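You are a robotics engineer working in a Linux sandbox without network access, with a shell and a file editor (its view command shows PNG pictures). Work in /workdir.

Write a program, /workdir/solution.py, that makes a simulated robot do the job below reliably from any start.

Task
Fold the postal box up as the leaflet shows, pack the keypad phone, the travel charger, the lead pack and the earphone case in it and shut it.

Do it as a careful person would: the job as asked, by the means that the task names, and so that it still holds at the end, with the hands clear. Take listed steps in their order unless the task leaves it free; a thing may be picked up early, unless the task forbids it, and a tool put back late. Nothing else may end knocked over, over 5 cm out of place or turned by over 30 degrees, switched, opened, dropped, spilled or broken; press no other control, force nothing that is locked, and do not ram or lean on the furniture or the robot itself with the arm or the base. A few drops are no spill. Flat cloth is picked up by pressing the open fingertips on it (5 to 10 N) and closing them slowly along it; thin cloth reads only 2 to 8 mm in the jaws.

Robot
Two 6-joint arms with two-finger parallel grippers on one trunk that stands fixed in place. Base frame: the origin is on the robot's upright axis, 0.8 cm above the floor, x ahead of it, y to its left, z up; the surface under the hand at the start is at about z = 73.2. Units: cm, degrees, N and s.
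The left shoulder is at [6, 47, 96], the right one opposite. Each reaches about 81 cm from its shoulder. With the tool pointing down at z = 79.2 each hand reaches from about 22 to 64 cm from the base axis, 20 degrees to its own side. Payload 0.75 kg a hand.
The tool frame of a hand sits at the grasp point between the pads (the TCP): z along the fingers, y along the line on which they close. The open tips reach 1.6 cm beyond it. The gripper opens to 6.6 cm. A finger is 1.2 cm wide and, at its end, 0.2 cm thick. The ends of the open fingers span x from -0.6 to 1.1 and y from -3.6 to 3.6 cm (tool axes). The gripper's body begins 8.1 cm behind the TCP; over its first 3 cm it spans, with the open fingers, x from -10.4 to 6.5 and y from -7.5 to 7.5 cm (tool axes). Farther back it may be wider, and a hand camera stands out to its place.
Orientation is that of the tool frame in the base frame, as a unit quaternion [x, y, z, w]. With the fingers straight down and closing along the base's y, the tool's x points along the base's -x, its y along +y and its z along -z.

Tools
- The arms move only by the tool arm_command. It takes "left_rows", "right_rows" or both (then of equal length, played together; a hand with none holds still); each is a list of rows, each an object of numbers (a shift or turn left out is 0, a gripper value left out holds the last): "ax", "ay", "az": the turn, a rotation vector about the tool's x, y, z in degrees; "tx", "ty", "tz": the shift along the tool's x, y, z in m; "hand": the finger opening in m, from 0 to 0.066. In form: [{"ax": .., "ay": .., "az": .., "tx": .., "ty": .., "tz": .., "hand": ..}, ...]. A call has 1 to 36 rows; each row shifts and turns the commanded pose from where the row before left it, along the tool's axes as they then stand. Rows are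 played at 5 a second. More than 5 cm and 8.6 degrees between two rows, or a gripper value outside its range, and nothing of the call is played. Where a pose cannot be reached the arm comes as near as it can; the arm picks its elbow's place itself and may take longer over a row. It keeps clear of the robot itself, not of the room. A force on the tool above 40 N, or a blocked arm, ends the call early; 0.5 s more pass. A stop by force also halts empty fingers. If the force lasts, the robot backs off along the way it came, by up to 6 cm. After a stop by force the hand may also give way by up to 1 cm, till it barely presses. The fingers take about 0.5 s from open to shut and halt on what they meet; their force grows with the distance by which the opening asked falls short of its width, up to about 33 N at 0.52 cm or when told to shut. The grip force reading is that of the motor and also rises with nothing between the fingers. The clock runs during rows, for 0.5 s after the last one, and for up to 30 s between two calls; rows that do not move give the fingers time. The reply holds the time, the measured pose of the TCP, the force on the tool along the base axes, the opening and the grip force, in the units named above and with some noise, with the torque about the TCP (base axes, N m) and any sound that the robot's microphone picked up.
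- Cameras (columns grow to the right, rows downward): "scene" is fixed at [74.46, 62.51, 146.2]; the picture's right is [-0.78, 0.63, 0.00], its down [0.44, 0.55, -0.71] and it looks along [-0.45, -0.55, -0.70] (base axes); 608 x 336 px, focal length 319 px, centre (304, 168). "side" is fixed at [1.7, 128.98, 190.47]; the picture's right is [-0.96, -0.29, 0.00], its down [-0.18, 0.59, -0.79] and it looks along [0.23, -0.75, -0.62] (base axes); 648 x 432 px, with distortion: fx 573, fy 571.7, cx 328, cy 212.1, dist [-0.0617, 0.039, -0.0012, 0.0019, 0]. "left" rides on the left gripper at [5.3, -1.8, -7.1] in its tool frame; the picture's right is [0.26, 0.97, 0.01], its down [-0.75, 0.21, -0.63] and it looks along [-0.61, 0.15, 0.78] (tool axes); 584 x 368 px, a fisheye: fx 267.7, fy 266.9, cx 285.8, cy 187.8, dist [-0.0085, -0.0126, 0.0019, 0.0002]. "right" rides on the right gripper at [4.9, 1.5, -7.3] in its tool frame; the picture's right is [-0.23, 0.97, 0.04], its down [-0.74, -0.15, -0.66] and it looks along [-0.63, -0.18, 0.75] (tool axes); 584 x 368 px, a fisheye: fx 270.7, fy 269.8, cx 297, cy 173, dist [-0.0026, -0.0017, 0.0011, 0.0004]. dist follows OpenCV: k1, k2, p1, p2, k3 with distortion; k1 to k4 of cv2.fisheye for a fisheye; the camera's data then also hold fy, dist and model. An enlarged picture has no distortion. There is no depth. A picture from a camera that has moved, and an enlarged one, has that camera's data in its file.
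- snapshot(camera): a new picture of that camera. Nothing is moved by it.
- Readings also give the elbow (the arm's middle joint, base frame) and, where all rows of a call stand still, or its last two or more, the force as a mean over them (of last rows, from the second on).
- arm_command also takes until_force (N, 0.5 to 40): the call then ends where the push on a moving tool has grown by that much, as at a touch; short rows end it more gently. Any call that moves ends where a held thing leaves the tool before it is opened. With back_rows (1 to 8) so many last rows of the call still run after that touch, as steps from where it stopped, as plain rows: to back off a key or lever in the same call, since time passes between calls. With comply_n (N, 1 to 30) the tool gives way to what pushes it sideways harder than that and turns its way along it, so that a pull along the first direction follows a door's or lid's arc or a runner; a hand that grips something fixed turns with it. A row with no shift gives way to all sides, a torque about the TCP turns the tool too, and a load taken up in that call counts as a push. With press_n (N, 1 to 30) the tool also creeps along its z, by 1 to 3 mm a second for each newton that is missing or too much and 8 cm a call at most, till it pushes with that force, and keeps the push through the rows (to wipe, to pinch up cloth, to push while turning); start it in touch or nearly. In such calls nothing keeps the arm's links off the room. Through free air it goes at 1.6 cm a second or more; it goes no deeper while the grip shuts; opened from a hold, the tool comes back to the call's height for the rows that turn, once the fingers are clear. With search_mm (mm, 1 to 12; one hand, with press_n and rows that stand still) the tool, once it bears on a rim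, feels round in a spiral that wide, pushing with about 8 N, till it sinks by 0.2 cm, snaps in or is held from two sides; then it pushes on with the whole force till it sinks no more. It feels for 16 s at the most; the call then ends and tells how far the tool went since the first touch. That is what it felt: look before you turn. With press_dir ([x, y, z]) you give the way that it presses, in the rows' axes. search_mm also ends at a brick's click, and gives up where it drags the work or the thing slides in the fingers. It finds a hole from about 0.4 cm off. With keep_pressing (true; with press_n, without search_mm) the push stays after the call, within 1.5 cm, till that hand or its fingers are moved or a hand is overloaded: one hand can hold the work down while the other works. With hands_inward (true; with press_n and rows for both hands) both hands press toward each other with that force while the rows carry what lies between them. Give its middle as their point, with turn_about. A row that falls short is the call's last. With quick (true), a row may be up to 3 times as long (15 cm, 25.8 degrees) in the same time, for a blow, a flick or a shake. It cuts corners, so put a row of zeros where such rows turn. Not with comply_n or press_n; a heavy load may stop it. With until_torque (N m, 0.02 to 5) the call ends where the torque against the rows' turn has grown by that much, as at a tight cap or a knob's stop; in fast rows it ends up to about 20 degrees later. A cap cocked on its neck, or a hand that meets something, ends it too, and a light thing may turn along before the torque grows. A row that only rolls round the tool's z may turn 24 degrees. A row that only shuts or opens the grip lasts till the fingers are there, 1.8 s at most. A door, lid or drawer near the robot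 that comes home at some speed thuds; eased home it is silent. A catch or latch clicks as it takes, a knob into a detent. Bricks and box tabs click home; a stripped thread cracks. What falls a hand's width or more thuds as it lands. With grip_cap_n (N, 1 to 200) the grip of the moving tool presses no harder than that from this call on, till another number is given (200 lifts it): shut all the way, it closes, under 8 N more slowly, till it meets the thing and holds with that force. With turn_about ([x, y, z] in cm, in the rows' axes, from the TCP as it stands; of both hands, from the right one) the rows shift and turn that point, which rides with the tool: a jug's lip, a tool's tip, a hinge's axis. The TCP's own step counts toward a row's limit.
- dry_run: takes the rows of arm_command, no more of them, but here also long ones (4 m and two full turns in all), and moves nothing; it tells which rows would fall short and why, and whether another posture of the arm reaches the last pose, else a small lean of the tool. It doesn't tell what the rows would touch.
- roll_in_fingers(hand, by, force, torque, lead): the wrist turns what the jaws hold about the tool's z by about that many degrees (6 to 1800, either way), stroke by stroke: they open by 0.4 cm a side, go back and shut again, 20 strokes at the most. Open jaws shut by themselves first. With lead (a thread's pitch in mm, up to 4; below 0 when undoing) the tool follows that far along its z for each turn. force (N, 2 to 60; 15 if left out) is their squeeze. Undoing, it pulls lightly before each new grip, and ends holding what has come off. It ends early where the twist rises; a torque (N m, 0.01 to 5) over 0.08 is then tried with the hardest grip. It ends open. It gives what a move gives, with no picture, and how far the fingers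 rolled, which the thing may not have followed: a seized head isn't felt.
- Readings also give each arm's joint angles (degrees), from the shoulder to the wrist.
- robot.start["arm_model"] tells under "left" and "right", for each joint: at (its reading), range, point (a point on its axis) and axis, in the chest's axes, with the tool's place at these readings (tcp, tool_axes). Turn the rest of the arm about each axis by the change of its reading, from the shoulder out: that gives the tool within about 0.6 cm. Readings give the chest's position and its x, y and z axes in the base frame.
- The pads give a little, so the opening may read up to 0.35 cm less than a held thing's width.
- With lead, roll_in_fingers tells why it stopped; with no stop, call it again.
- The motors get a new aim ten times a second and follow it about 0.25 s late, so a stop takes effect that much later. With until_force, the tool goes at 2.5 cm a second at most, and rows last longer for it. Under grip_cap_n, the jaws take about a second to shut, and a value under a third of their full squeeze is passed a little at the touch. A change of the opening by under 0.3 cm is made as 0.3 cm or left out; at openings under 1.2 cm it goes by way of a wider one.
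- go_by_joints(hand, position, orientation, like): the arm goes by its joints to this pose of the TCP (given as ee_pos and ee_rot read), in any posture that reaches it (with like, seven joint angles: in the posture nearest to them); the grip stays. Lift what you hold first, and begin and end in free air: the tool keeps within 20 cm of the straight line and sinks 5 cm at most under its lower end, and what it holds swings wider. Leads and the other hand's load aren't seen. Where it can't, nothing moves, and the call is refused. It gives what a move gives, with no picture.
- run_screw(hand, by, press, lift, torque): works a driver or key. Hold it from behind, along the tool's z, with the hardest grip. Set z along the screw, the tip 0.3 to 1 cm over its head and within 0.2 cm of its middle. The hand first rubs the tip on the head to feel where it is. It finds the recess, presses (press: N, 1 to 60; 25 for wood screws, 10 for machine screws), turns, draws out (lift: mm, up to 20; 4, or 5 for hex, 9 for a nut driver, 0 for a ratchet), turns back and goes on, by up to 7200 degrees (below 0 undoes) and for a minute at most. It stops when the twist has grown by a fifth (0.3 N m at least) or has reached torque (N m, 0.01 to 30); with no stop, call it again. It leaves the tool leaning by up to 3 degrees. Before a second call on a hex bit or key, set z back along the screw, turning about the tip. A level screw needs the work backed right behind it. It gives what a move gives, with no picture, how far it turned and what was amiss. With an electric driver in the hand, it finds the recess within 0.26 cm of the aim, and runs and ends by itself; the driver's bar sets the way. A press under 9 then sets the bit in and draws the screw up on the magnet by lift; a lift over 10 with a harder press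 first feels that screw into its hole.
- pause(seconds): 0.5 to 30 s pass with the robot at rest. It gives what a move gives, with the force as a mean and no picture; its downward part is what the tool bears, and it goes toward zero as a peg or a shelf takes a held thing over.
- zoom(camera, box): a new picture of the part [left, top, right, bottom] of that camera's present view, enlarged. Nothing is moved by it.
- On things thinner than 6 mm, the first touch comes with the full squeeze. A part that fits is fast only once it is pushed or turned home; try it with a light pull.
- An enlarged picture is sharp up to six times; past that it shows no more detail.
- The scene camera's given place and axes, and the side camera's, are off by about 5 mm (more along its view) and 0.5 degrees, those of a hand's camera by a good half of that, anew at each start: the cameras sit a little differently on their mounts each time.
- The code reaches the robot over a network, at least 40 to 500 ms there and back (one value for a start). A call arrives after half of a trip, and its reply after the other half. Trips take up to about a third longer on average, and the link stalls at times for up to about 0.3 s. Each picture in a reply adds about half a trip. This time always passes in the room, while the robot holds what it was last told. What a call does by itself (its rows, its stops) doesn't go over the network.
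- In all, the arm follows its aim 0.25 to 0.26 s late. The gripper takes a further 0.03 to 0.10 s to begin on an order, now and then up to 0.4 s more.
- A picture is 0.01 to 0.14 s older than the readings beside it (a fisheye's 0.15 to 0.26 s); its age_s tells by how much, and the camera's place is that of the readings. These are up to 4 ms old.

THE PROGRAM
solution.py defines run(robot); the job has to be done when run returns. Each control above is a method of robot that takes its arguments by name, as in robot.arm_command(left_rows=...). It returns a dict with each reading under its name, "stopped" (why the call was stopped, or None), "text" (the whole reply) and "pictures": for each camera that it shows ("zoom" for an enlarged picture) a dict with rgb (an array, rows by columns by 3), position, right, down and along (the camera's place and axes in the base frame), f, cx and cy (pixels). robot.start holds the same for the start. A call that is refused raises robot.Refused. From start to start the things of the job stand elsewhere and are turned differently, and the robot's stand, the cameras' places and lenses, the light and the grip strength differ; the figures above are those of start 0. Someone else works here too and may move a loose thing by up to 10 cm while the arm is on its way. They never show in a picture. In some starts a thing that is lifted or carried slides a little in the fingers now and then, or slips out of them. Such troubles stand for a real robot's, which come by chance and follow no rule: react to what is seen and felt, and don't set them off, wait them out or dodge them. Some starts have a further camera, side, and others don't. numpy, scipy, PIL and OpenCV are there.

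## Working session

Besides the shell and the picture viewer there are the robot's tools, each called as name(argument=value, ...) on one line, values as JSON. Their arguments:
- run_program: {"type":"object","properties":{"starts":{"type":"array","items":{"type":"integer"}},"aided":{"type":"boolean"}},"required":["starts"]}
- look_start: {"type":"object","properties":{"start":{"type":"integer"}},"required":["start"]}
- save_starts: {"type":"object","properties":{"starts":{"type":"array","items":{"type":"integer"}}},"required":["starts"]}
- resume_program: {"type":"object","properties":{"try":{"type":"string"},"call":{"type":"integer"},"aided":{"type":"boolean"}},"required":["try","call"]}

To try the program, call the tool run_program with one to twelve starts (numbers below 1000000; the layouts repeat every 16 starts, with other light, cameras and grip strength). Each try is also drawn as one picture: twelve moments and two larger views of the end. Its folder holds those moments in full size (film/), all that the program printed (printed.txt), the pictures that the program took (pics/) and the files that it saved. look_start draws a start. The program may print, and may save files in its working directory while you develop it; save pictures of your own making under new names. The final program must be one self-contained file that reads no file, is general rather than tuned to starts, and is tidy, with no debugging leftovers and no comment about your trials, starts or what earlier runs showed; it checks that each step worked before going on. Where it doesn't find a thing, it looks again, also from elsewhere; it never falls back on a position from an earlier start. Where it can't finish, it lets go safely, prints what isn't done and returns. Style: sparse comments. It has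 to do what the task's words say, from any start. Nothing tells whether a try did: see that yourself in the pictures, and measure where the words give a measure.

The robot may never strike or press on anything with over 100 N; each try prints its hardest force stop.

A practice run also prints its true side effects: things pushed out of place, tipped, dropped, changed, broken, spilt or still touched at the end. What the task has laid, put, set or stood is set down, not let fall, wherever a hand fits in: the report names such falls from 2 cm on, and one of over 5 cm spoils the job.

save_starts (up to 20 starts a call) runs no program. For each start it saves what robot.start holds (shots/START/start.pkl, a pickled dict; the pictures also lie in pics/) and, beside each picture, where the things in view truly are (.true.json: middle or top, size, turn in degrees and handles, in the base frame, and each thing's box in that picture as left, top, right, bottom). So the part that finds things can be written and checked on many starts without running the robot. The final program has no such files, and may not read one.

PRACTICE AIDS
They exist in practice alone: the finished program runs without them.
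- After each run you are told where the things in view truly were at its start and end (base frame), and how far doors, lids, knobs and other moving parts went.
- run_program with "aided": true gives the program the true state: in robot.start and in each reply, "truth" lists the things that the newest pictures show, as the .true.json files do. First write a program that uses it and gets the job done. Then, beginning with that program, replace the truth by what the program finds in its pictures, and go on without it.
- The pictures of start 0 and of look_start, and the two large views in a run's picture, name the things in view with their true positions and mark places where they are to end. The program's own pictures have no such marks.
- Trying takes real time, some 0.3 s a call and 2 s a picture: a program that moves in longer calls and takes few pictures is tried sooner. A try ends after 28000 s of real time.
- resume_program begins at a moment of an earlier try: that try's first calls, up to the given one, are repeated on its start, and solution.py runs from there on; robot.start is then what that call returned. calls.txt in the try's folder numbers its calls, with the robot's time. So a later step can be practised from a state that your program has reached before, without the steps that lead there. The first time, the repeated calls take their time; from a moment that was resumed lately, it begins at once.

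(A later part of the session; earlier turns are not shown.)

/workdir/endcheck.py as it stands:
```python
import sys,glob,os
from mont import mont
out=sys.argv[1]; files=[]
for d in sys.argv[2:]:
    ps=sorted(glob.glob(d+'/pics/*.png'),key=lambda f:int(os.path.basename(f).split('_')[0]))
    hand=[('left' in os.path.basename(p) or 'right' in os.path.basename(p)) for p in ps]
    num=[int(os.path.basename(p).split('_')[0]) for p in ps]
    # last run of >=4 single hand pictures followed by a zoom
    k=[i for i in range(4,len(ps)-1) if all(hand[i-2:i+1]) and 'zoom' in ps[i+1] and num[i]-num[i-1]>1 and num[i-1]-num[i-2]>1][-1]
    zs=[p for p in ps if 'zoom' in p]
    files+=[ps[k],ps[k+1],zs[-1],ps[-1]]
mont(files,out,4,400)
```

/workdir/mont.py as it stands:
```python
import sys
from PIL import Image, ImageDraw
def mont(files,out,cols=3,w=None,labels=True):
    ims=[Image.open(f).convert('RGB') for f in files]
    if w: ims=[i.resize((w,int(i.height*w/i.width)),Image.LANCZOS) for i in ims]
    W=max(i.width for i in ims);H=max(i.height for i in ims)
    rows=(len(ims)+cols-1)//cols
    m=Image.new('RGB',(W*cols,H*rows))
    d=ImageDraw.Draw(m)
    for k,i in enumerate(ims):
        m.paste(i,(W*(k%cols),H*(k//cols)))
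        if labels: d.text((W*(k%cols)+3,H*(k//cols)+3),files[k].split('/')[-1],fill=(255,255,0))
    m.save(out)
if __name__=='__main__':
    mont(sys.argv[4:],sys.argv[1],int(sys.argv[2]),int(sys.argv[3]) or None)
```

View /tmp/e1.png

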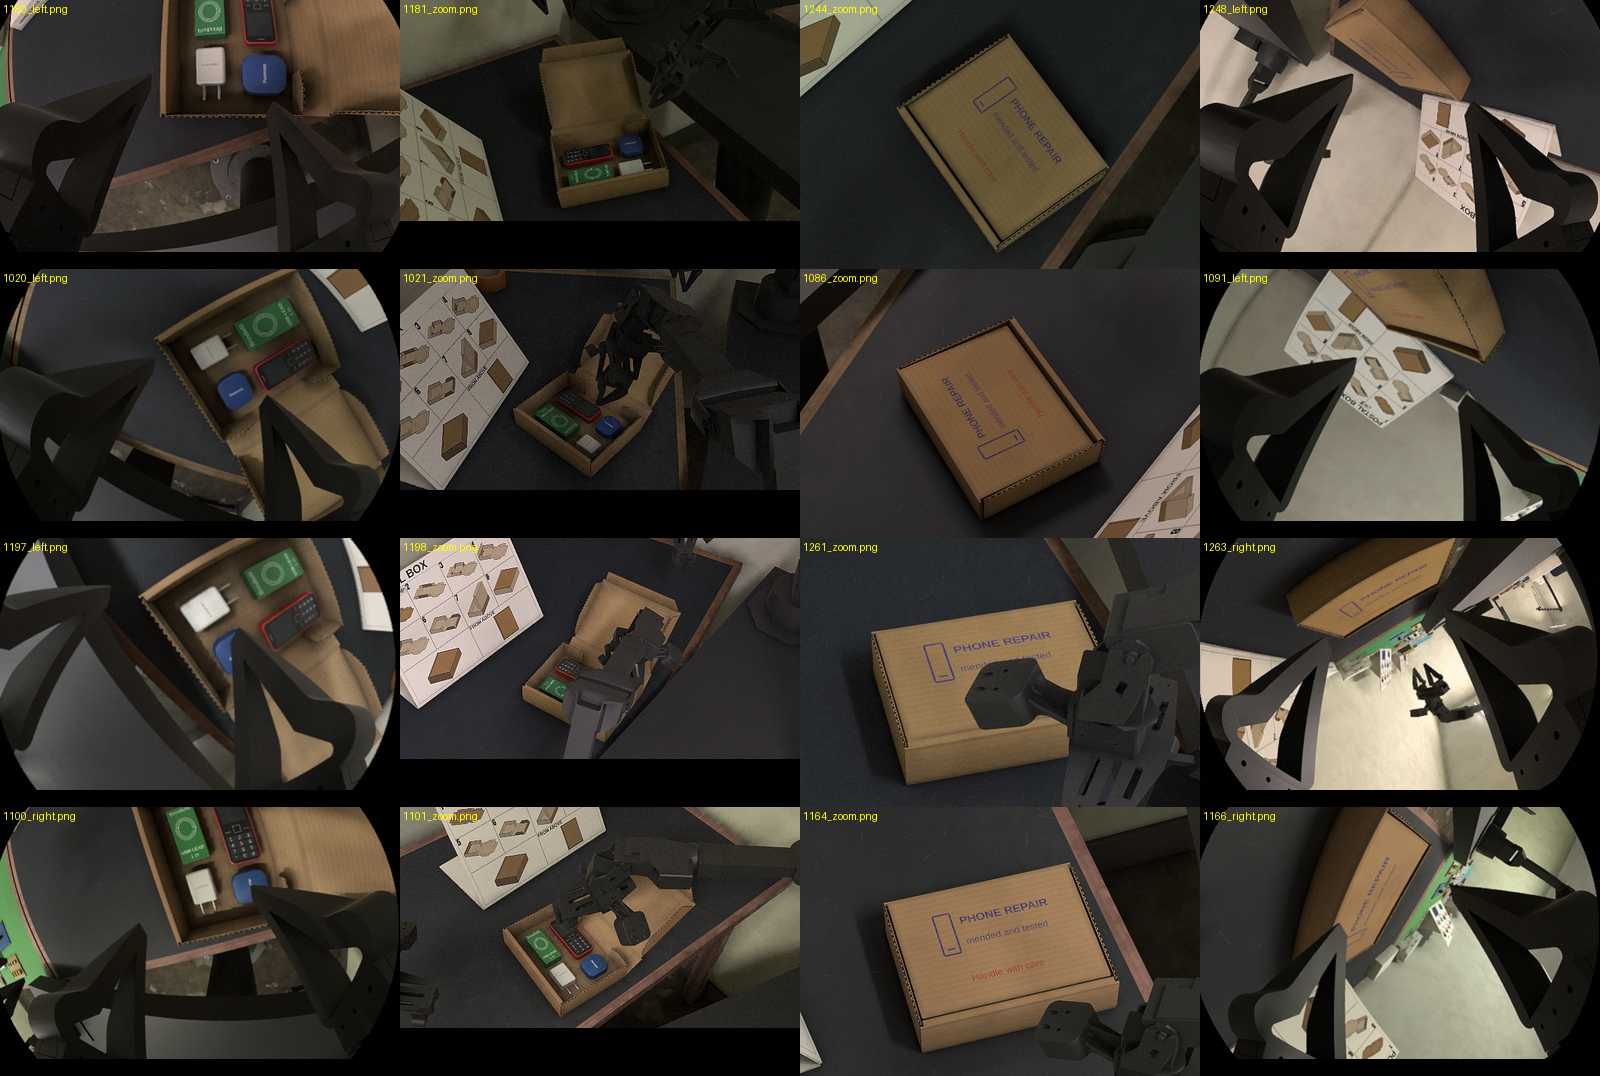

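View /tmp/e2.png

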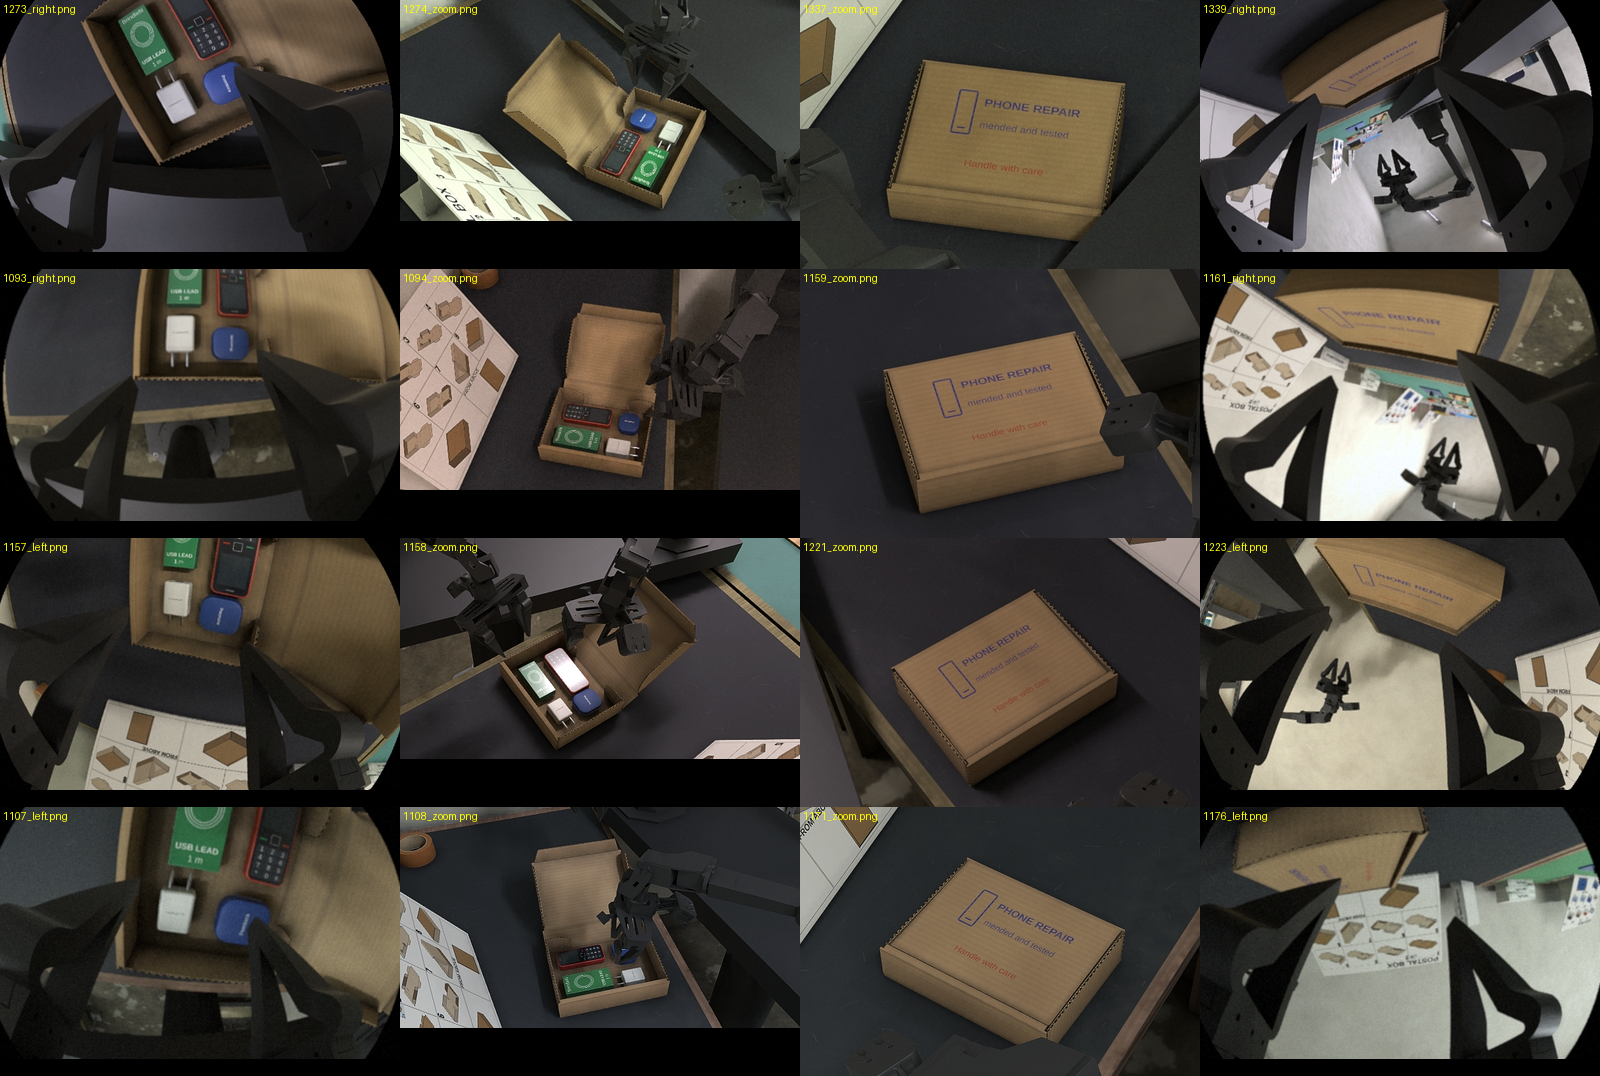

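run_program(starts=[570136,570153,570170,570187,570204,570221,570238,570255])

```text
start 570136: the program ran to its end; ended at 1759 s after 1150 calls; force stops 0; side effects: none; picture: runs/124_start570136/film.png
truly, at the start (base frame, cm): postal box middle [45.3, -1.3, 74.0], turned 169.0 degrees; keypad phone middle [45.4, 33.3, 74.7], turned -114.0 degrees; postal box inside top [45.3, -1.5, 74.1], turned 169.0 degrees; travel charger middle [44.2, -48.2, 75.0], turned 9.0 degrees; lead pack middle [31.8, -44.2, 74.9], turned -13.0 degrees; earphone case middle [62.4, 26.5, 74.9], turned 24.0 degrees; postal box right front ear middle [34.1, 12.3, 74.0], turned to -0.0 degrees (shut 90.0, open 0.0); postal box right side middle [31.9, 1.3, 74.0], turned to 0.0 degrees (shut 90.0, open 0.0); postal box front wall middle [47.4, 9.6, 74.0], turned to -0.0 degrees (shut 90.0, open 0.0); postal box wall top middle [48.0, 12.4, 74.0], turned to -0.0 degrees (shut 90.0, open 0.0); postal box inner wall middle [48.5, 15.0, 74.0], turned to -0.0 degrees (shut 90.0, open 0.0); postal box lid middle [41.2, -22.6, 74.0], turned to 0.0 degrees (shut 90.0, open 0.0); postal box right lid wing middle [28.7, -20.5, 74.0], turned to 0.0 degrees (shut 90.0, open 0.0); postal box lid flap middle [39.2, -32.6, 74.0], turned to 0.0 degrees (shut 90.0, open 0.0); postal box right back ear middle [29.9, -9.6, 74.0], turned to 0.0 degrees (shut 90.0, open 0.0); postal box back wall middle [43.2, -12.2, 74.0], turned to -0.0 degrees (shut 90.0, open 0.0)
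truly, at the end (base frame, cm): postal box middle [46.7, -3.3, 74.0], turned 24.0 degrees; postal box inside top [46.7, -3.1, 74.1], turned 24.0 degrees; travel charger middle [52.9, -4.3, 75.3], turned 113.0 degrees; lead pack middle [43.6, -7.9, 75.2], turned -67.0 degrees; postal box left side middle [36.6, -7.8, 76.4], turned to 90.1 degrees (shut 90.0, open 0.0); postal box wall top middle [50.1, -10.9, 78.9], turned to 79.3 degrees (shut 90.0, open 0.0); postal box front wall middle [50.3, -11.2, 76.4], turned to 89.5 degrees (shut 90.0, open 0.0); postal box inner wall middle [50.0, -10.6, 76.6], turned to 99.7 degrees (shut 90.0, open 0.0); postal box lid flap middle [49.8, -10.1, 76.2], turned to 85.0 degrees (shut 90.0, open 0.0); postal box back wall middle [43.2, 4.7, 76.4], turned to 87.6 degrees (shut 90.0, open 0.0); postal box lid middle [46.4, -2.6, 78.5], turned to 94.8 degrees (shut 90.0, open 0.0)
truly, parts that move: postal box right front ear turns from 90 (shut) to 0 (open) degrees: -0 at the start, -78.2 to 169.2 on the way, 89.6 at the end; postal box right side turns from 90 (shut) to 0 (open) degrees: 0 at the start, 0 to 160.8 on the way, 91.3 at the end; postal box front wall turns from 90 (shut) to 0 (open) degrees: -0 at the start, -0 to 91 on the way, 89.5 at the end; postal box wall top turns from 90 (shut) to 0 (open) degrees: -0 at the start, -0.9 to 98.8 on the way, 79.3 at the end; postal box inner wall turns from 90 (shut) to 0 (open) degrees: -0 at the start, -0.9 to 111.2 on the way, 99.7 at the end; postal box lid turns from 90 (shut) to 0 (open) degrees: 0 at the start, -0.3 to 94.8 on the way, 94.8 at the end; postal box right lid wing turns from 90 (shut) to 0 (open) degrees: 0 at the start, 0 to 166.7 on the way, 91.5 at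 the end; postal box lid flap turns from 90 (shut) to 0 (open) degrees: 0 at the start, 0 to 123.4 on the way, 85 at the end

start 570153: the program ran to its end; ended at 2425 s after 1526 calls; force stops 0; side effects: none; picture: runs/124_start570153/film.png
truly, at the start (base frame, cm): postal box middle [32.4, 2.6, 74.9], turned -164.0 degrees; keypad phone middle [37.2, -42.5, 75.6], turned -108.0 degrees; postal box inside top [32.5, 2.4, 75.1], turned -164.0 degrees; travel charger middle [55.5, -36.1, 75.8], turned 128.0 degrees; lead pack middle [26.9, 40.3, 75.9], turned -109.0 degrees; earphone case middle [42.4, 24.5, 75.8], turned 56.0 degrees; postal box lid middle [38.5, -18.3, 74.9], turned to 0.0 degrees (shut 90.0, open 0.0); postal box lid flap middle [41.3, -28.1, 74.9], turned to 0.0 degrees (shut 90.0, open 0.0); postal box left lid wing middle [50.7, -15.1, 74.9], turned to 0.0 degrees (shut 90.0, open 0.0); postal box back wall middle [35.5, -8.1, 74.9], turned to -0.0 degrees (shut 90.0, open 0.0); postal box right lid wing middle [26.5, -22.1, 74.9], turned to 0.0 degrees (shut 90.0, open 0.0); postal box left back ear middle [48.6, -4.3, 74.9], turned to 0.0 degrees (shut 90.0, open 0.0); postal box right back ear middle [22.4, -11.9, 74.9], turned to 0.0 degrees (shut 90.0, open 0.0); postal box front wall middle [29.3, 13.2, 74.9], turned to -0.0 degrees (shut 90.0, open 0.0); postal box wall top middle [28.6, 15.9, 74.9], turned to -0.0 degrees (shut 90.0, open 0.0); postal box inner wall middle [27.8, 18.6, 74.9], turned to -0.0 degrees (shut 90.0, open 0.0)
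truly, at the end (base frame, cm): postal box middle [37.5, 5.4, 74.9], turned 179.0 degrees; keypad phone middle [40.9, 0.9, 75.9], turned 88.0 degrees; lead pack middle [41.3, 8.0, 76.2], turned 88.0 degrees; earphone case middle [31.6, 2.1, 76.1], turned 179.0 degrees; postal box wall top middle [37.7, 13.8, 79.9], turned to 79.6 degrees (shut 90.0, open 0.0); postal box front wall middle [37.7, 14.1, 77.4], turned to 89.5 degrees (shut 90.0, open 0.0); postal box inner wall middle [37.7, 13.4, 77.6], turned to 99.5 degrees (shut 90.0, open 0.0); postal box lid flap middle [37.7, 13.0, 77.2], turned to 85.0 degrees (shut 90.0, open 0.0); postal box lid middle [37.5, 4.7, 79.5], turned to 94.7 degrees (shut 90.0, open 0.0); postal box right side middle [26.3, 5.7, 77.4], turned to 89.6 degrees (shut 90.0, open 0.0); postal box right lid wing middle [26.7, 5.2, 77.6], turned to 88.5 degrees (shut 90.0, open 0.0); postal box back wall middle [37.3, -3.3, 77.4], turned to 87.6 degrees (shut 90.0, open 0.0); postal box right back ear middle [28.9, -2.7, 77.4], turned to 89.4 degrees (shut 90.0, open 0.0); postal box left side middle [48.6, 5.2, 77.4], turned to 90.3 degrees (shut 90.0, open 0.0); postal box left lid wing middle [48.2, 4.7, 77.6], turned to 89.8 degrees (shut 90.0, open 0.0); postal box left back ear middle [45.7, -3.1, 77.4], turned to 89.5 degrees (shut 90.0, open 0.0)
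truly, parts that move: postal box lid turns from 90 (shut) to 0 (open) degrees: 0 at the start, -0.4 to 94.8 on the way, 94.7 at the end; postal box lid flap turns from 90 (shut) to 0 (open) degrees: 0 at the start, 0 to 127.7 on the way, 85 at the end; postal box left lid wing turns from 90 (shut) to 0 (open) degrees: 0 at the start, 0 to 172 on the way, 89.8 at the end; postal box back wall turns from 90 (shut) to 0 (open) degrees: -0 at the start, -0.1 to 90.5 on the way, 87.6 at the end; postal box right lid wing turns from 90 (shut) to 0 (open) degrees: 0 at the start, 0 to 167.7 on the way, 88.5 at the end; postal box left back ear turns from 90 (shut) to 0 (open) degrees: 0 at the start, -78.9 to 168.1 on the way, 89.5 at the end; postal box right back ear turns from 90 (shut) to 0 (open) degrees: 0 at the start, -78.8 to 172 on the way, 89.4 at the end; postal box front wall turns from 90 (shut) to 0 (open) degrees: -0 at the start, -0 to 90.7 on the way, 89.5 at the end
trying again: the side+ does not come up
trying again: the side+ does not come up
trying again: the side+ does not come up
trying again: the side+ does not come up
trying again: the side+ does not come up
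the side+ does not stay folded
trying again: the side+ does not come up

start 570170: the program ran to its end; ended at 1946 s after 1032 calls; force stops 0; side effects: none; picture: runs/124_start570170/film.png
truly, at the start (base frame, cm): postal box middle [41.3, 9.3, 73.8], turned -175.0 degrees; keypad phone middle [30.0, 34.4, 74.4], turned 60.0 degrees; postal box inside top [41.3, 9.1, 73.9], turned -175.0 degrees; travel charger middle [53.8, -35.7, 74.7], turned 140.0 degrees; lead pack middle [40.4, -37.0, 74.7], turned 15.0 degrees; earphone case middle [43.9, 41.1, 74.7], turned -177.0 degrees; postal box front wall middle [40.4, 20.4, 73.8], turned to -0.0 degrees (shut 90.0, open 0.0); postal box wall top middle [40.1, 23.1, 73.8], turned to -0.0 degrees (shut 90.0, open 0.0); postal box inner wall middle [39.9, 25.9, 73.8], turned to -0.0 degrees (shut 90.0, open 0.0); postal box lid middle [43.0, -12.4, 73.8], turned to 0.0 degrees (shut 90.0, open 0.0); postal box right lid wing middle [30.5, -13.7, 73.8], turned to 0.0 degrees (shut 90.0, open 0.0); postal box lid flap middle [43.9, -22.5, 73.8], turned to 0.0 degrees (shut 90.0, open 0.0); postal box right front ear middle [26.8, 19.4, 73.8], turned to -0.0 degrees (shut 90.0, open 0.0); postal box left front ear middle [53.9, 21.6, 73.8], turned to -0.0 degrees (shut 90.0, open 0.0); postal box back wall middle [42.2, -1.8, 73.8], turned to -0.0 degrees (shut 90.0, open 0.0); postal box right back ear middle [28.6, -2.9, 73.8], turned to 0.0 degrees (shut 90.0, open 0.0)
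truly, at the end (base frame, cm): postal box middle [40.7, -3.8, 73.8], turned 152.0 degrees; keypad phone middle [42.1, -9.4, 74.7], turned -116.0 degrees; postal box inside top [40.7, -4.0, 73.9], turned 152.0 degrees; lead pack middle [45.7, -3.4, 75.0], turned -118.0 degrees; earphone case middle [33.7, -4.2, 75.0], turned -27.0 degrees; postal box left back ear middle [44.3, -15.1, 76.2], turned to 89.4 degrees (shut 90.0, open 0.0); postal box back wall middle [36.7, -11.6, 76.2], turned to 87.6 degrees (shut 90.0, open 0.0); postal box right front ear middle [37.3, 7.4, 76.2], turned to 89.6 degrees (shut 90.0, open 0.0); postal box right back ear middle [29.4, -7.3, 76.2], turned to 89.4 degrees (shut 90.0, open 0.0); postal box lid middle [40.4, -4.4, 78.3], turned to 94.7 degrees (shut 90.0, open 0.0); postal box left lid wing middle [49.9, -9.1, 76.4], turned to 93.3 degrees (shut 90.0, open 0.0); postal box left side middle [50.6, -9.0, 76.2], turned to 89.8 degrees (shut 90.0, open 0.0); postal box wall top middle [44.6, 3.6, 78.7], turned to 79.6 degrees (shut 90.0, open 0.0); postal box front wall middle [44.8, 3.9, 76.2], turned to 89.5 degrees (shut 90.0, open 0.0); postal box right side middle [30.9, 1.4, 76.2], turned to 89.7 degrees (shut 90.0, open 0.0); postal box inner wall middle [44.4, 3.3, 76.4], turned to 99.4 degrees (shut 90.0, open 0.0)
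truly, parts that move: postal box front wall turns from 90 (shut) to 0 (open) degrees: -0 at the start, -0 to 90.8 on the way, 89.5 at the end; postal box wall top turns from 90 (shut) to 0 (open) degrees: -0 at the start, -0 to 97.9 on the way, 79.6 at the end; postal box inner wall turns from 90 (shut) to 0 (open) degrees: -0 at the start, -0.3 to 112.7 on the way, 99.4 at the end; postal box lid turns from 90 (shut) to 0 (open) degrees: 0 at the start, -0.4 to 94.7 on the way, 94.7 at the end; postal box right lid wing turns from 90 (shut) to 0 (open) degrees: 0 at the start, 0 to 169.8 on the way, 96.5 at the end; postal box lid flap turns from 90 (shut) to 0 (open) degrees: 0 at the start, 0 to 126 on the way, 85 at the end; postal box right front ear turns from 90 (shut) to 0 (open) degrees: -0 at the start, -76.9 to 170.2 on the way, 89.6 at the end; postal box left front ear turns from 90 (shut) to 0 (open) degrees: -0 at the start, -78.9 to 166.4 on the way, 89.6 at the end

start 570187: the program ran to its end; ended at 1437 s after 909 calls; force stops 0; side effects: none; picture: runs/124_start570187/film.png
truly, at the start (base frame, cm): postal box middle [37.9, -7.6, 74.4], turned 158.0 degrees; keypad phone middle [38.1, 38.3, 75.1], turned 170.0 degrees; postal box inside top [37.8, -7.7, 74.6], turned 158.0 degrees; travel charger middle [52.7, -32.0, 75.4], turned -142.0 degrees; lead pack middle [38.7, -49.0, 75.2], turned -4.0 degrees; earphone case middle [62.9, 24.4, 75.4], turned -156.0 degrees; postal box left back ear middle [46.2, -23.0, 74.4], turned to 0.0 degrees (shut 90.0, open 0.0); postal box left lid wing middle [41.2, -32.8, 74.4], turned to 0.0 degrees (shut 90.0, open 0.0); postal box right front ear middle [29.6, 8.0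, 74.4], turned to -0.0 degrees (shut 90.0, open 0.0); postal box back wall middle [33.6, -17.9, 74.4], turned to -0.0 degrees (shut 90.0, open 0.0); postal box lid middle [29.6, -27.7, 74.4], turned to 0.0 degrees (shut 90.0, open 0.0); postal box inner wall middle [44.2, 7.8, 74.4], turned to -0.0 degrees (shut 90.0, open 0.0); postal box wall top middle [43.2, 5.3, 74.4], turned to -0.0 degrees (shut 90.0, open 0.0); postal box front wall middle [42.1, 2.7, 74.4], turned to -0.0 degrees (shut 90.0, open 0.0); postal box left side middle [50.5, -12.8, 74.4], turned to 0.0 degrees (shut 90.0, open 0.0); postal box right side middle [25.3, -2.4, 74.4], turned to 0.0 degrees (shut 90.0, open 0.0)
truly, at the end (base frame, cm): postal box middle [42.0, -6.3, 74.4], turned 160.0 degrees; keypad phone middle [44.7, -11.8, 75.4], turned 70.0 degrees; travel charger middle [37.9, -1.5, 75.7], turned 70.0 degrees; lead pack middle [46.6, -5.4, 75.5], turned -110.0 degrees; earphone case middle [35.1, -7.8, 75.7], turned 159.0 degrees; postal box back wall middle [38.9, -14.5, 76.9], turned to 87.6 degrees (shut 90.0, open 0.0); postal box left back ear middle [46.9, -17.0, 76.9], turned to 89.5 degrees (shut 90.0, open 0.0); postal box right back ear middle [31.2, -11.1, 76.9], turned to 89.4 degrees (shut 90.0, open 0.0); postal box lid middle [41.8, -6.9, 79.0], turned to 94.7 degrees (shut 90.0, open 0.0); postal box left lid wing middle [51.9, -10.4, 77.1], turned to 89.5 degrees (shut 90.0, open 0.0); postal box right lid wing middle [31.8, -3.0, 77.1], turned to 90.1 degrees (shut 90.0, open 0.0); postal box left side middle [52.4, -10.2, 76.9], turned to 90.4 degrees (shut 90.0, open 0.0); postal box right side middle [31.5, -2.4, 76.9], turned to 89.6 degrees (shut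 90.0, open 0.0); postal box wall top middle [44.9, 1.6, 79.4], turned to 80.3 degrees (shut 90.0, open 0.0); postal box front wall middle [45.0, 1.9, 76.9], turned to 89.5 degrees (shut 90.0, open 0.0); postal box inner wall middle [44.8, 1.2, 77.1], turned to 98.8 degrees (shut 90.0, open 0.0)
truly, parts that move: postal box left back ear turns from 90 (shut) to 0 (open) degrees: 0 at the start, -78.9 to 169.3 on the way, 89.5 at the end; postal box left lid wing turns from 90 (shut) to 0 (open) degrees: 0 at the start, 0 to 172 on the way, 89.5 at the end; postal box right front ear turns from 90 (shut) to 0 (open) degrees: -0 at the start, -73.3 to 169.6 on the way, 89.6 at the end; postal box back wall turns from 90 (shut) to 0 (open) degrees: -0 at the start, -0.6 to 90.5 on the way, 87.6 at the end; postal box lid turns from 90 (shut) to 0 (open) degrees: 0 at the start, -0.4 to 94.8 on the way, 94.7 at the end; postal box inner wall turns from 90 (shut) to 0 (open) degrees: -0 at the start, -0 to 111.2 on the way, 98.8 at the end; postal box wall top turns from 90 (shut) to 0 (open) degrees: -0 at the start, -0 to 98.1 on the way, 80.3 at the end; postal box front wall turns from 90 (shut) to 0 (open) degrees: -0 at the start, -0 to 90.9 on the way, 89.5 at the end

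start 570204: the program ran to its end; ended at 1774 s after 1137 calls; force stops 0; side effects: none; picture: runs/124_start570204/film.png
truly, at the start (base frame, cm): postal box middle [42.2, -2.1, 73.6], turned -176.0 degrees; keypad phone middle [43.6, 25.2, 74.2], turned 86.0 degrees; postal box inside top [42.2, -2.2, 73.7], turned -176.0 degrees; travel charger middle [47.7, -45.6, 74.5], turned 55.0 degrees; lead pack middle [63.3, 21.8, 74.5], turned -115.0 degrees; earphone case middle [59.1, -34.2, 74.4], turned -70.0 degrees; postal box right front ear middle [27.9, 8.3, 73.6], turned to -0.0 degrees (shut 90.0, open 0.0); postal box wall top middle [41.3, 11.8, 73.6], turned to -0.0 degrees (shut 90.0, open 0.0); postal box inner wall middle [41.2, 14.6, 73.6], turned to -0.0 degrees (shut 90.0, open 0.0); postal box front wall middle [41.5, 9.1, 73.6], turned to -0.0 degrees (shut 90.0, open 0.0); postal box right lid wing middle [31.0, -24.8, 73.6], turned to 0.0 degrees (shut 90.0, open 0.0); postal box lid middle [43.5, -23.7, 73.6], turned to 0.0 degrees (shut 90.0, open 0.0); postal box right back ear middle [29.3, -13.9, 73.6], turned to 0.0 degrees (shut 90.0, open 0.0); postal box right side middle [28.6, -2.9, 73.6], turned to 0.0 degrees (shut 90.0, open 0.0); postal box back wall middle [42.9, -13.2, 73.6], turned to -0.0 degrees (shut 90.0, open 0.0); postal box lid flap middle [44.2, -33.9, 73.6], turned to 0.0 degrees (shut 90.0, open 0.0)
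truly, at the end (base frame, cm): postal box middle [41.9, 2.9, 73.6], turned -165.0 degrees; keypad phone middle [46.5, 0.2, 74.5], turned -73.0 degrees; postal box inside top [41.9, 2.7, 73.7], turned -165.0 degrees; travel charger middle [35.9, 4.8, 74.8], turned -75.0 degrees; lead pack middle [45.6, 7.3, 74.8], turned -73.0 degrees; earphone case middle [37.2, -1.9, 74.7], turned 16.0 degrees; postal box wall top middle [39.7, 10.9, 78.5], turned to 81.0 degrees (shut 90.0, open 0.0); postal box front wall middle [39.6, 11.3, 76.0], turned to 89.5 degrees (shut 90.0, open 0.0); postal box inner wall middle [39.8, 10.6, 76.2], turned to 98.1 degrees (shut 90.0, open 0.0); postal box lid flap middle [39.9, 10.1, 76.0], turned to 86.0 degrees (shut 90.0, open 0.0); postal box right back ear middle [35.9, -7.4, 76.0], turned to 90.1 degrees (shut 90.0, open 0.0); postal box back wall middle [44.2, -5.6, 76.0], turned to 87.8 degrees (shut 90.0, open 0.0); postal box lid middle [42.0, 2.2, 78.2], turned to 93.8 degrees (shut 90.0, open 0.0); postal box right lid wing middle [31.6, -0.4, 76.3], turned to 88.2 degrees (shut 90.0, open 0.0); postal box right side middle [31.1, -0.1, 76.0], turned to 89.5 degrees (shut 90.0, open 0.0); postal box left side middle [52.6, 5.8, 76.0], turned to 89.6 degrees (shut 90.0, open 0.0)
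truly, parts that move: postal box right front ear turns from 90 (shut) to 0 (open) degrees: -0 at the start, -78 to 171.3 on the way, 89.6 at the end; postal box wall top turns from 90 (shut) to 0 (open) degrees: -0 at the start, -0 to 98.4 on the way, 81 at the end; postal box inner wall turns from 90 (shut) to 0 (open) degrees: -0 at the start, -0 to 111.2 on the way, 98.1 at the end; postal box front wall turns from 90 (shut) to 0 (open) degrees: -0 at the start, -0 to 91 on the way, 89.5 at the end; postal box right lid wing turns from 90 (shut) to 0 (open) degrees: 0 at the start, 0 to 166.8 on the way, 88.2 at the end; postal box lid turns from 90 (shut) to 0 (open) degrees: 0 at the start, -0.4 to 93.8 on the way, 93.8 at the end; postal box right back ear turns from 90 (shut) to 0 (open) degrees: 0 at the start, -78 to 167.5 on the way, 90.1 at the end; postal box right side turns from 90 (shut) to 0 (open) degrees: 0 at the start, 0 to 160.9 on the way, 89.5 at the end

start 570221: the program ran to its end; ended at 1538 s after 951 calls; force stops 0; side effects: none; picture: runs/124_start570221/film.png
truly, at the start (base frame, cm): postal box middle [38.6, -0.5, 73.7], turned 170.0 degrees; keypad phone middle [32.9, 32.8, 74.4], turned -156.0 degrees; postal box inside top [38.6, -0.7, 73.9], turned 170.0 degrees; travel charger middle [53.8, -32.4, 74.6], turned -40.0 degrees; lead pack middle [43.9, 28.9, 74.5], turned -20.0 degrees; earphone case middle [35.8, -41.4, 74.7], turned 174.0 degrees; postal box inner wall middle [41.4, 15.9, 73.7], turned to -0.0 degrees (shut 90.0, open 0.0); postal box wall top middle [41.0, 13.2, 73.7], turned to -0.0 degrees (shut 90.0, open 0.0); postal box front wall middle [40.5, 10.5, 73.7], turned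 to -0.0 degrees (shut 90.0, open 0.0); postal box right front ear middle [27.1, 12.9, 73.7], turned to -0.0 degrees (shut 90.0, open 0.0); postal box left lid wing middle [47.4, -24.3, 73.7], turned to 0.0 degrees (shut 90.0, open 0.0); postal box left front ear middle [53.9, 8.3, 73.7], turned to -0.0 degrees (shut 90.0, open 0.0); postal box lid middle [35.0, -21.9, 73.7], turned to 0.0 degrees (shut 90.0, open 0.0); postal box right side middle [25.2, 1.8, 73.7], turned to 0.0 degrees (shut 90.0, open 0.0); postal box lid flap middle [33.3, -31.9, 73.7], turned to 0.0 degrees (shut 90.0, open 0.0); postal box left back ear middle [50.2, -13.7, 73.7], turned to 0.0 degrees (shut 90.0, open 0.0)
truly, at the end (base frame, cm): postal box middle [37.5, 2.9, 73.7], turned -178.0 degrees; keypad phone middle [41.8, -1.4, 74.7], turned -88.0 degrees; postal box inside top [37.5, 2.7, 73.9], turned -178.0 degrees; travel charger middle [32.1, 6.0, 74.9], turned -89.0 degrees; lead pack middle [41.7, 5.8, 74.8], turned 92.0 degrees; earphone case middle [31.7, -0.9, 75.0], turned -179.0 degrees; postal box wall top middle [37.3, 11.2, 78.7], turned to 79.6 degrees (shut 90.0, open 0.0); postal box front wall middle [37.2, 11.6, 76.2], turned to 89.5 degrees (shut 90.0, open 0.0); postal box right front ear middle [29.0, 11.0, 76.2], turned to 89.6 degrees (shut 90.0, open 0.0); postal box inner wall middle [37.3, 10.9, 76.4], turned to 99.4 degrees (shut 90.0, open 0.0); postal box lid flap middle [37.3, 10.4, 76.2], turned to 85.9 degrees (shut 90.0, open 0.0); postal box right back ear middle [29.4, -5.7, 76.2], turned to 89.4 degrees (shut 90.0, open 0.0); postal box back wall middle [37.8, -5.9, 76.2], turned to 87.5 degrees (shut 90.0, open 0.0); postal box lid middle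 [37.5, 2.2, 78.4], turned to 93.9 degrees (shut 90.0, open 0.0); postal box left back ear middle [46.2, -5.2, 76.2], turned to 89.4 degrees (shut 90.0, open 0.0); postal box right side middle [26.4, 2.5, 76.2], turned to 89.5 degrees (shut 90.0, open 0.0)
truly, parts that move: postal box inner wall turns from 90 (shut) to 0 (open) degrees: -0 at the start, -0 to 101.4 on the way, 99.4 at the end; postal box wall top turns from 90 (shut) to 0 (open) degrees: -0 at the start, -0 to 97.8 on the way, 79.6 at the end; postal box front wall turns from 90 (shut) to 0 (open) degrees: -0 at the start, -0 to 90.8 on the way, 89.5 at the end; postal box right front ear turns from 90 (shut) to 0 (open) degrees: -0 at the start, -78.9 to 167 on the way, 89.6 at the end; postal box left lid wing turns from 90 (shut) to 0 (open) degrees: 0 at the start, 0 to 169.9 on the way, 90.2 at the end; postal box left front ear turns from 90 (shut) to 0 (open) degrees: -0 at the start, -78.9 to 165 on the way, 89.6 at the end; postal box lid turns from 90 (shut) to 0 (open) degrees: 0 at the start, -0.4 to 93.9 on the way, 93.9 at the end; postal box right side turns from 90 (shut) to 0 (open) degrees: 0 at the start, 0 to 161.2 on the way, 89.5 at the end

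start 570238: the program ran to its end; ended at 1766 s after 1045 calls; force stops 1, the hardest at 44 N; side effects: none; picture: runs/124_start570238/film.png
truly, at the start (base frame, cm): postal box middle [47.6, 4.5, 73.5], turned 165.0 degrees; keypad phone middle [43.6, 33.7, 74.2], turned 157.0 degrees; postal box inside top [47.6, 4.3, 73.6], turned 165.0 degrees; travel charger middle [32.0, -36.0, 74.5], turned -7.0 degrees; lead pack middle [55.1, 33.1, 74.3], turned 44.0 degrees; earphone case middle [56.2, -37.5, 74.5], turned 32.0 degrees; postal box right lid wing middle [29.7, -13.5, 73.5], turned to 0.0 degrees (shut 90.0, open 0.0); postal box lid middle [41.9, -16.5, 73.5], turned to 0.0 degrees (shut 90.0, open 0.0); postal box right back ear middle [31.6, -2.6, 73.5], turned to 0.0 degrees (shut 90.0, open 0.0); postal box back wall middle [44.7, -6.3, 73.5], turned to -0.0 degrees (shut 90.0, open 0.0); postal box right side middle [34.5, 8.1, 73.5], turned to 0.0 degrees (shut 90.0, open 0.0); postal box right front ear middle [37.5, 18.9, 73.5], turned to -0.0 degrees (shut 90.0, open 0.0); postal box lid flap middle [39.2, -26.3, 73.5], turned to 0.0 degrees (shut 90.0, open 0.0); postal box front wall middle [50.6, 15.2, 73.5], turned to -0.0 degrees (shut 90.0, open 0.0); postal box left lid wing middle [54.0, -20.1, 73.5], turned to 0.0 degrees (shut 90.0, open 0.0); postal box wall top middle [51.3, 17.9, 73.5], turned to -0.0 degrees (shut 90.0, open 0.0)
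truly, at the end (base frame, cm): postal box middle [45.6, -3.6, 73.5], turned 170.0 degrees; keypad phone middle [48.7, -8.3, 74.5], turned -99.0 degrees; travel charger middle [41.2, 0.7, 74.8], turned 81.0 degrees; lead pack middle [50.9, -1.3, 74.6], turned -99.0 degrees; earphone case middle [39.1, -6.3, 74.8], turned -11.0 degrees; postal box back wall middle [44.0, -12.2, 76.0], turned to 88.4 degrees (shut 90.0, open 0.0); postal box left back ear middle [52.3, -13.3, 75.9], turned to 89.6 degrees (shut 90.0, open 0.0); postal box lid middle [45.5, -4.2, 78.1], turned to 93.9 degrees (shut 90.0, open 0.0); postal box wall top middle [47.1, 4.6, 78.5], turned to 80.6 degrees (shut 90.0, open 0.0); postal box right lid wing middle [35.0, -2.1, 76.2], turned to 89.9 degrees (shut 90.0, open 0.0); postal box right side middle [34.6, -1.6, 76.0], turned to 89.6 degrees (shut 90.0, open 0.0); postal box front wall middle [47.1, 4.9, 76.0], turned to 89.5 degrees (shut 90.0, open 0.0); postal box inner wall middle [47.0, 4.2, 76.1], turned to 98.4 degrees (shut 90.0, open 0.0); postal box lid flap middle [46.9, 3.8, 75.7], turned to 86.0 degrees (shut 90.0, open 0.0); postal box left lid wing middle [56.0, -5.9, 76.2], turned to 90.2 degrees (shut 90.0, open 0.0); postal box left side middle [56.5, -5.6, 76.0], turned to 90.1 degrees (shut 90.0, open 0.0)
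truly, parts that move: postal box right lid wing turns from 90 (shut) to 0 (open) degrees: 0 at the start, 0 to 167.8 on the way, 89.9 at the end; postal box lid turns from 90 (shut) to 0 (open) degrees: 0 at the start, -0.4 to 93.9 on the way, 93.9 at the end; postal box right back ear turns from 90 (shut) to 0 (open) degrees: 0 at the start, -78.4 to 172 on the way, 92.1 at the end; postal box back wall turns from 90 (shut) to 0 (open) degrees: -0 at the start, -0.8 to 91.2 on the way, 88.4 at the end; postal box right side turns from 90 (shut) to 0 (open) degrees: 0 at the start, 0 to 161 on the way, 89.6 at the end; postal box right front ear turns from 90 (shut) to 0 (open) degrees: -0 at the start, -78.5 to 170.2 on the way, 89.6 at the end; postal box lid flap turns from 90 (shut) to 0 (open) degrees: 0 at the start, 0 to 128.6 on the way, 86 at the end; postal box front wall turns from 90 (shut) to 0 (open) degrees: -0 at the start, -0 to 90.8 on the way, 89.5 at the end
trying again: stopped in row 7 (right hand): the force on the tool passed its limit at 44 N (the readings are from after the stop); the commanded pose is now the measured one

start 570255: the program ran to its end; ended at 1899 s after 1170 calls; force stops 0; side effects: none; picture: runs/124_start570255/film.png
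truly, at the start (base frame, cm): postal box middle [41.8, 1.7, 73.6], turned -175.0 degrees; keypad phone middle [50.8, -39.0, 74.3], turned 10.0 degrees; postal box inside top [41.8, 1.6, 73.8], turned -175.0 degrees; travel charger middle [63.0, -38.6, 74.5], turned -13.0 degrees; lead pack middle [32.0, 31.6, 74.4], turned 36.0 degrees; earphone case middle [43.0, 35.3, 74.5], turned 10.0 degrees; postal box lid middle [43.7, -19.9, 73.6], turned to 0.0 degrees (shut 90.0, open 0.0); postal box right lid wing middle [31.1, -21.3, 73.6], turned to 0.0 degrees (shut 90.0, open 0.0); postal box back wall middle [42.7, -9.3, 73.6], turned to -0.0 degrees (shut 90.0, open 0.0); postal box right back ear middle [29.2, -10.5, 73.6], turned to 0.0 degrees (shut 90.0, open 0.0); postal box right front ear middle [27.2, 11.8, 73.6], turned to -0.0 degrees (shut 90.0, open 0.0); postal box lid flap middle [44.6, -30.0, 73.6], turned to 0.0 degrees (shut 90.0, open 0.0); postal box front wall middle [40.8, 12.8, 73.6], turned to -0.0 degrees (shut 90.0, open 0.0); postal box wall top middle [40.6, 15.6, 73.6], turned to -0.0 degrees (shut 90.0, open 0.0); postal box inner wall middle [40.3, 18.3, 73.6], turned to -0.0 degrees (shut 90.0, open 0.0); postal box right side middle [28.2, 0.6, 73.6], turned to 0.0 degrees (shut 90.0, open 0.0)
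truly, at the end (base frame, cm): postal box middle [45.8, -1.2, 73.6], turned -174.0 degrees; keypad phone middle [49.7, -5.1, 74.6], turned -83.0 degrees; postal box inside top [45.8, -1.4, 73.8], turned -174.0 degrees; travel charger middle [40.6, 1.5, 74.8], turned -84.0 degrees; lead pack middle [50.0, 1.9, 74.7], turned -84.0 degrees; earphone case middle [40.3, -5.6, 74.8], turned 6.0 degrees; postal box right back ear middle [38.3, -10.4, 76.1], turned to 90.0 degrees (shut 90.0, open 0.0); postal box back wall middle [46.7, -9.9, 76.1], turned to 88.2 degrees (shut 90.0, open 0.0); postal box wall top middle [44.9, 7.1, 78.6], turned to 80.8 degrees (shut 90.0, open 0.0); postal box front wall middle [44.9, 7.4, 76.1], turned to 89.5 degrees (shut 90.0, open 0.0); postal box inner wall middle [44.9, 6.7, 76.2], turned to 98.3 degrees (shut 90.0, open 0.0); postal box lid flap middle [45.0, 6.3, 75.9], turned to 85.8 degrees (shut 90.0, open 0.0); postal box right lid wing middle [35.3, -2.7, 76.3], turned to 94.0 degrees (shut 90.0, open 0.0); postal box right side middle [34.7, -2.4, 76.1], turned to 89.6 degrees (shut 90.0, open 0.0); postal box left back ear middle [55.0, -8.6, 76.1], turned to 89.6 degrees (shut 90.0, open 0.0); postal box lid middle [45.9, -1.9, 78.2], turned to 94.1 degrees (shut 90.0, open 0.0)
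truly, parts that move: postal box lid turns from 90 (shut) to 0 (open) degrees: 0 at the start, -0.4 to 94.1 on the way, 94.1 at the end; postal box right lid wing turns from 90 (shut) to 0 (open) degrees: 0 at the start, 0 to 170.4 on the way, 94 at the end; postal box back wall turns from 90 (shut) to 0 (open) degrees: -0 at the start, -0.4 to 90.6 on the way, 88.2 at the end; postal box right back ear turns from 90 (shut) to 0 (open) degrees: 0 at the start, -78.9 to 171.2 on the way, 90 at the end; postal box right front ear turns from 90 (shut) to 0 (open) degrees: -0 at the start, -82.2 to 170.4 on the way, 89.6 at the end; postal box lid flap turns from 90 (shut) to 0 (open) degrees: 0 at the start, 0 to 122.5 on the way, 85.8 at the end; postal box front wall turns from 90 (shut) to 0 (open) degrees: -0 at the start, -0 to 90.8 on the way, 89.5 at the end; postal box wall top turns from 90 (shut) to 0 (open) degrees: -0 at the start, -1.2 to 98.1 on the way, 80.8 at the end
```

```bash
cd /workdir && python3 endcheck.py /tmp/e1.png runs/124_start{570136,570153,570170,570187} && python3 endcheck.py /tmp/e2.png runs/124_start{570204,570221,570238,570255}; for d in runs/123_start* runs/124_start*; do echo "== $d"; cat $d/printed.txt; done
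```

```text
== runs/123_start570000
== runs/123_start570017
== runs/123_start570034
== runs/123_start570051
trying again: stopped in row 7 (right hand): the force on the tool passed its limit at 40 N (the readings are from after the stop); the commanded pose is now the measured one
== runs/123_start570068
trying again: the wing+ does not come up
trying again: the wing+ does not come up
== runs/123_start570085
== runs/123_start570102
== runs/123_start570119
== runs/124_start570136
== runs/124_start570153
trying again: the side+ does not come up
trying again: the side+ does not come up
trying again: the side+ does not come up
trying again: the side+ does not come up
trying again: the side+ does not come up
the side+ does not stay folded
trying again: the side+ does not come up
== runs/124_start570170
== runs/124_start570187
== runs/124_start570204
== runs/124_start570221
== runs/124_start570238
trying again: stopped in row 7 (right hand): the force on the tool passed its limit at 44 N (the readings are from after the stop); the commanded pose is now the measured one
== runs/124_start570255
```

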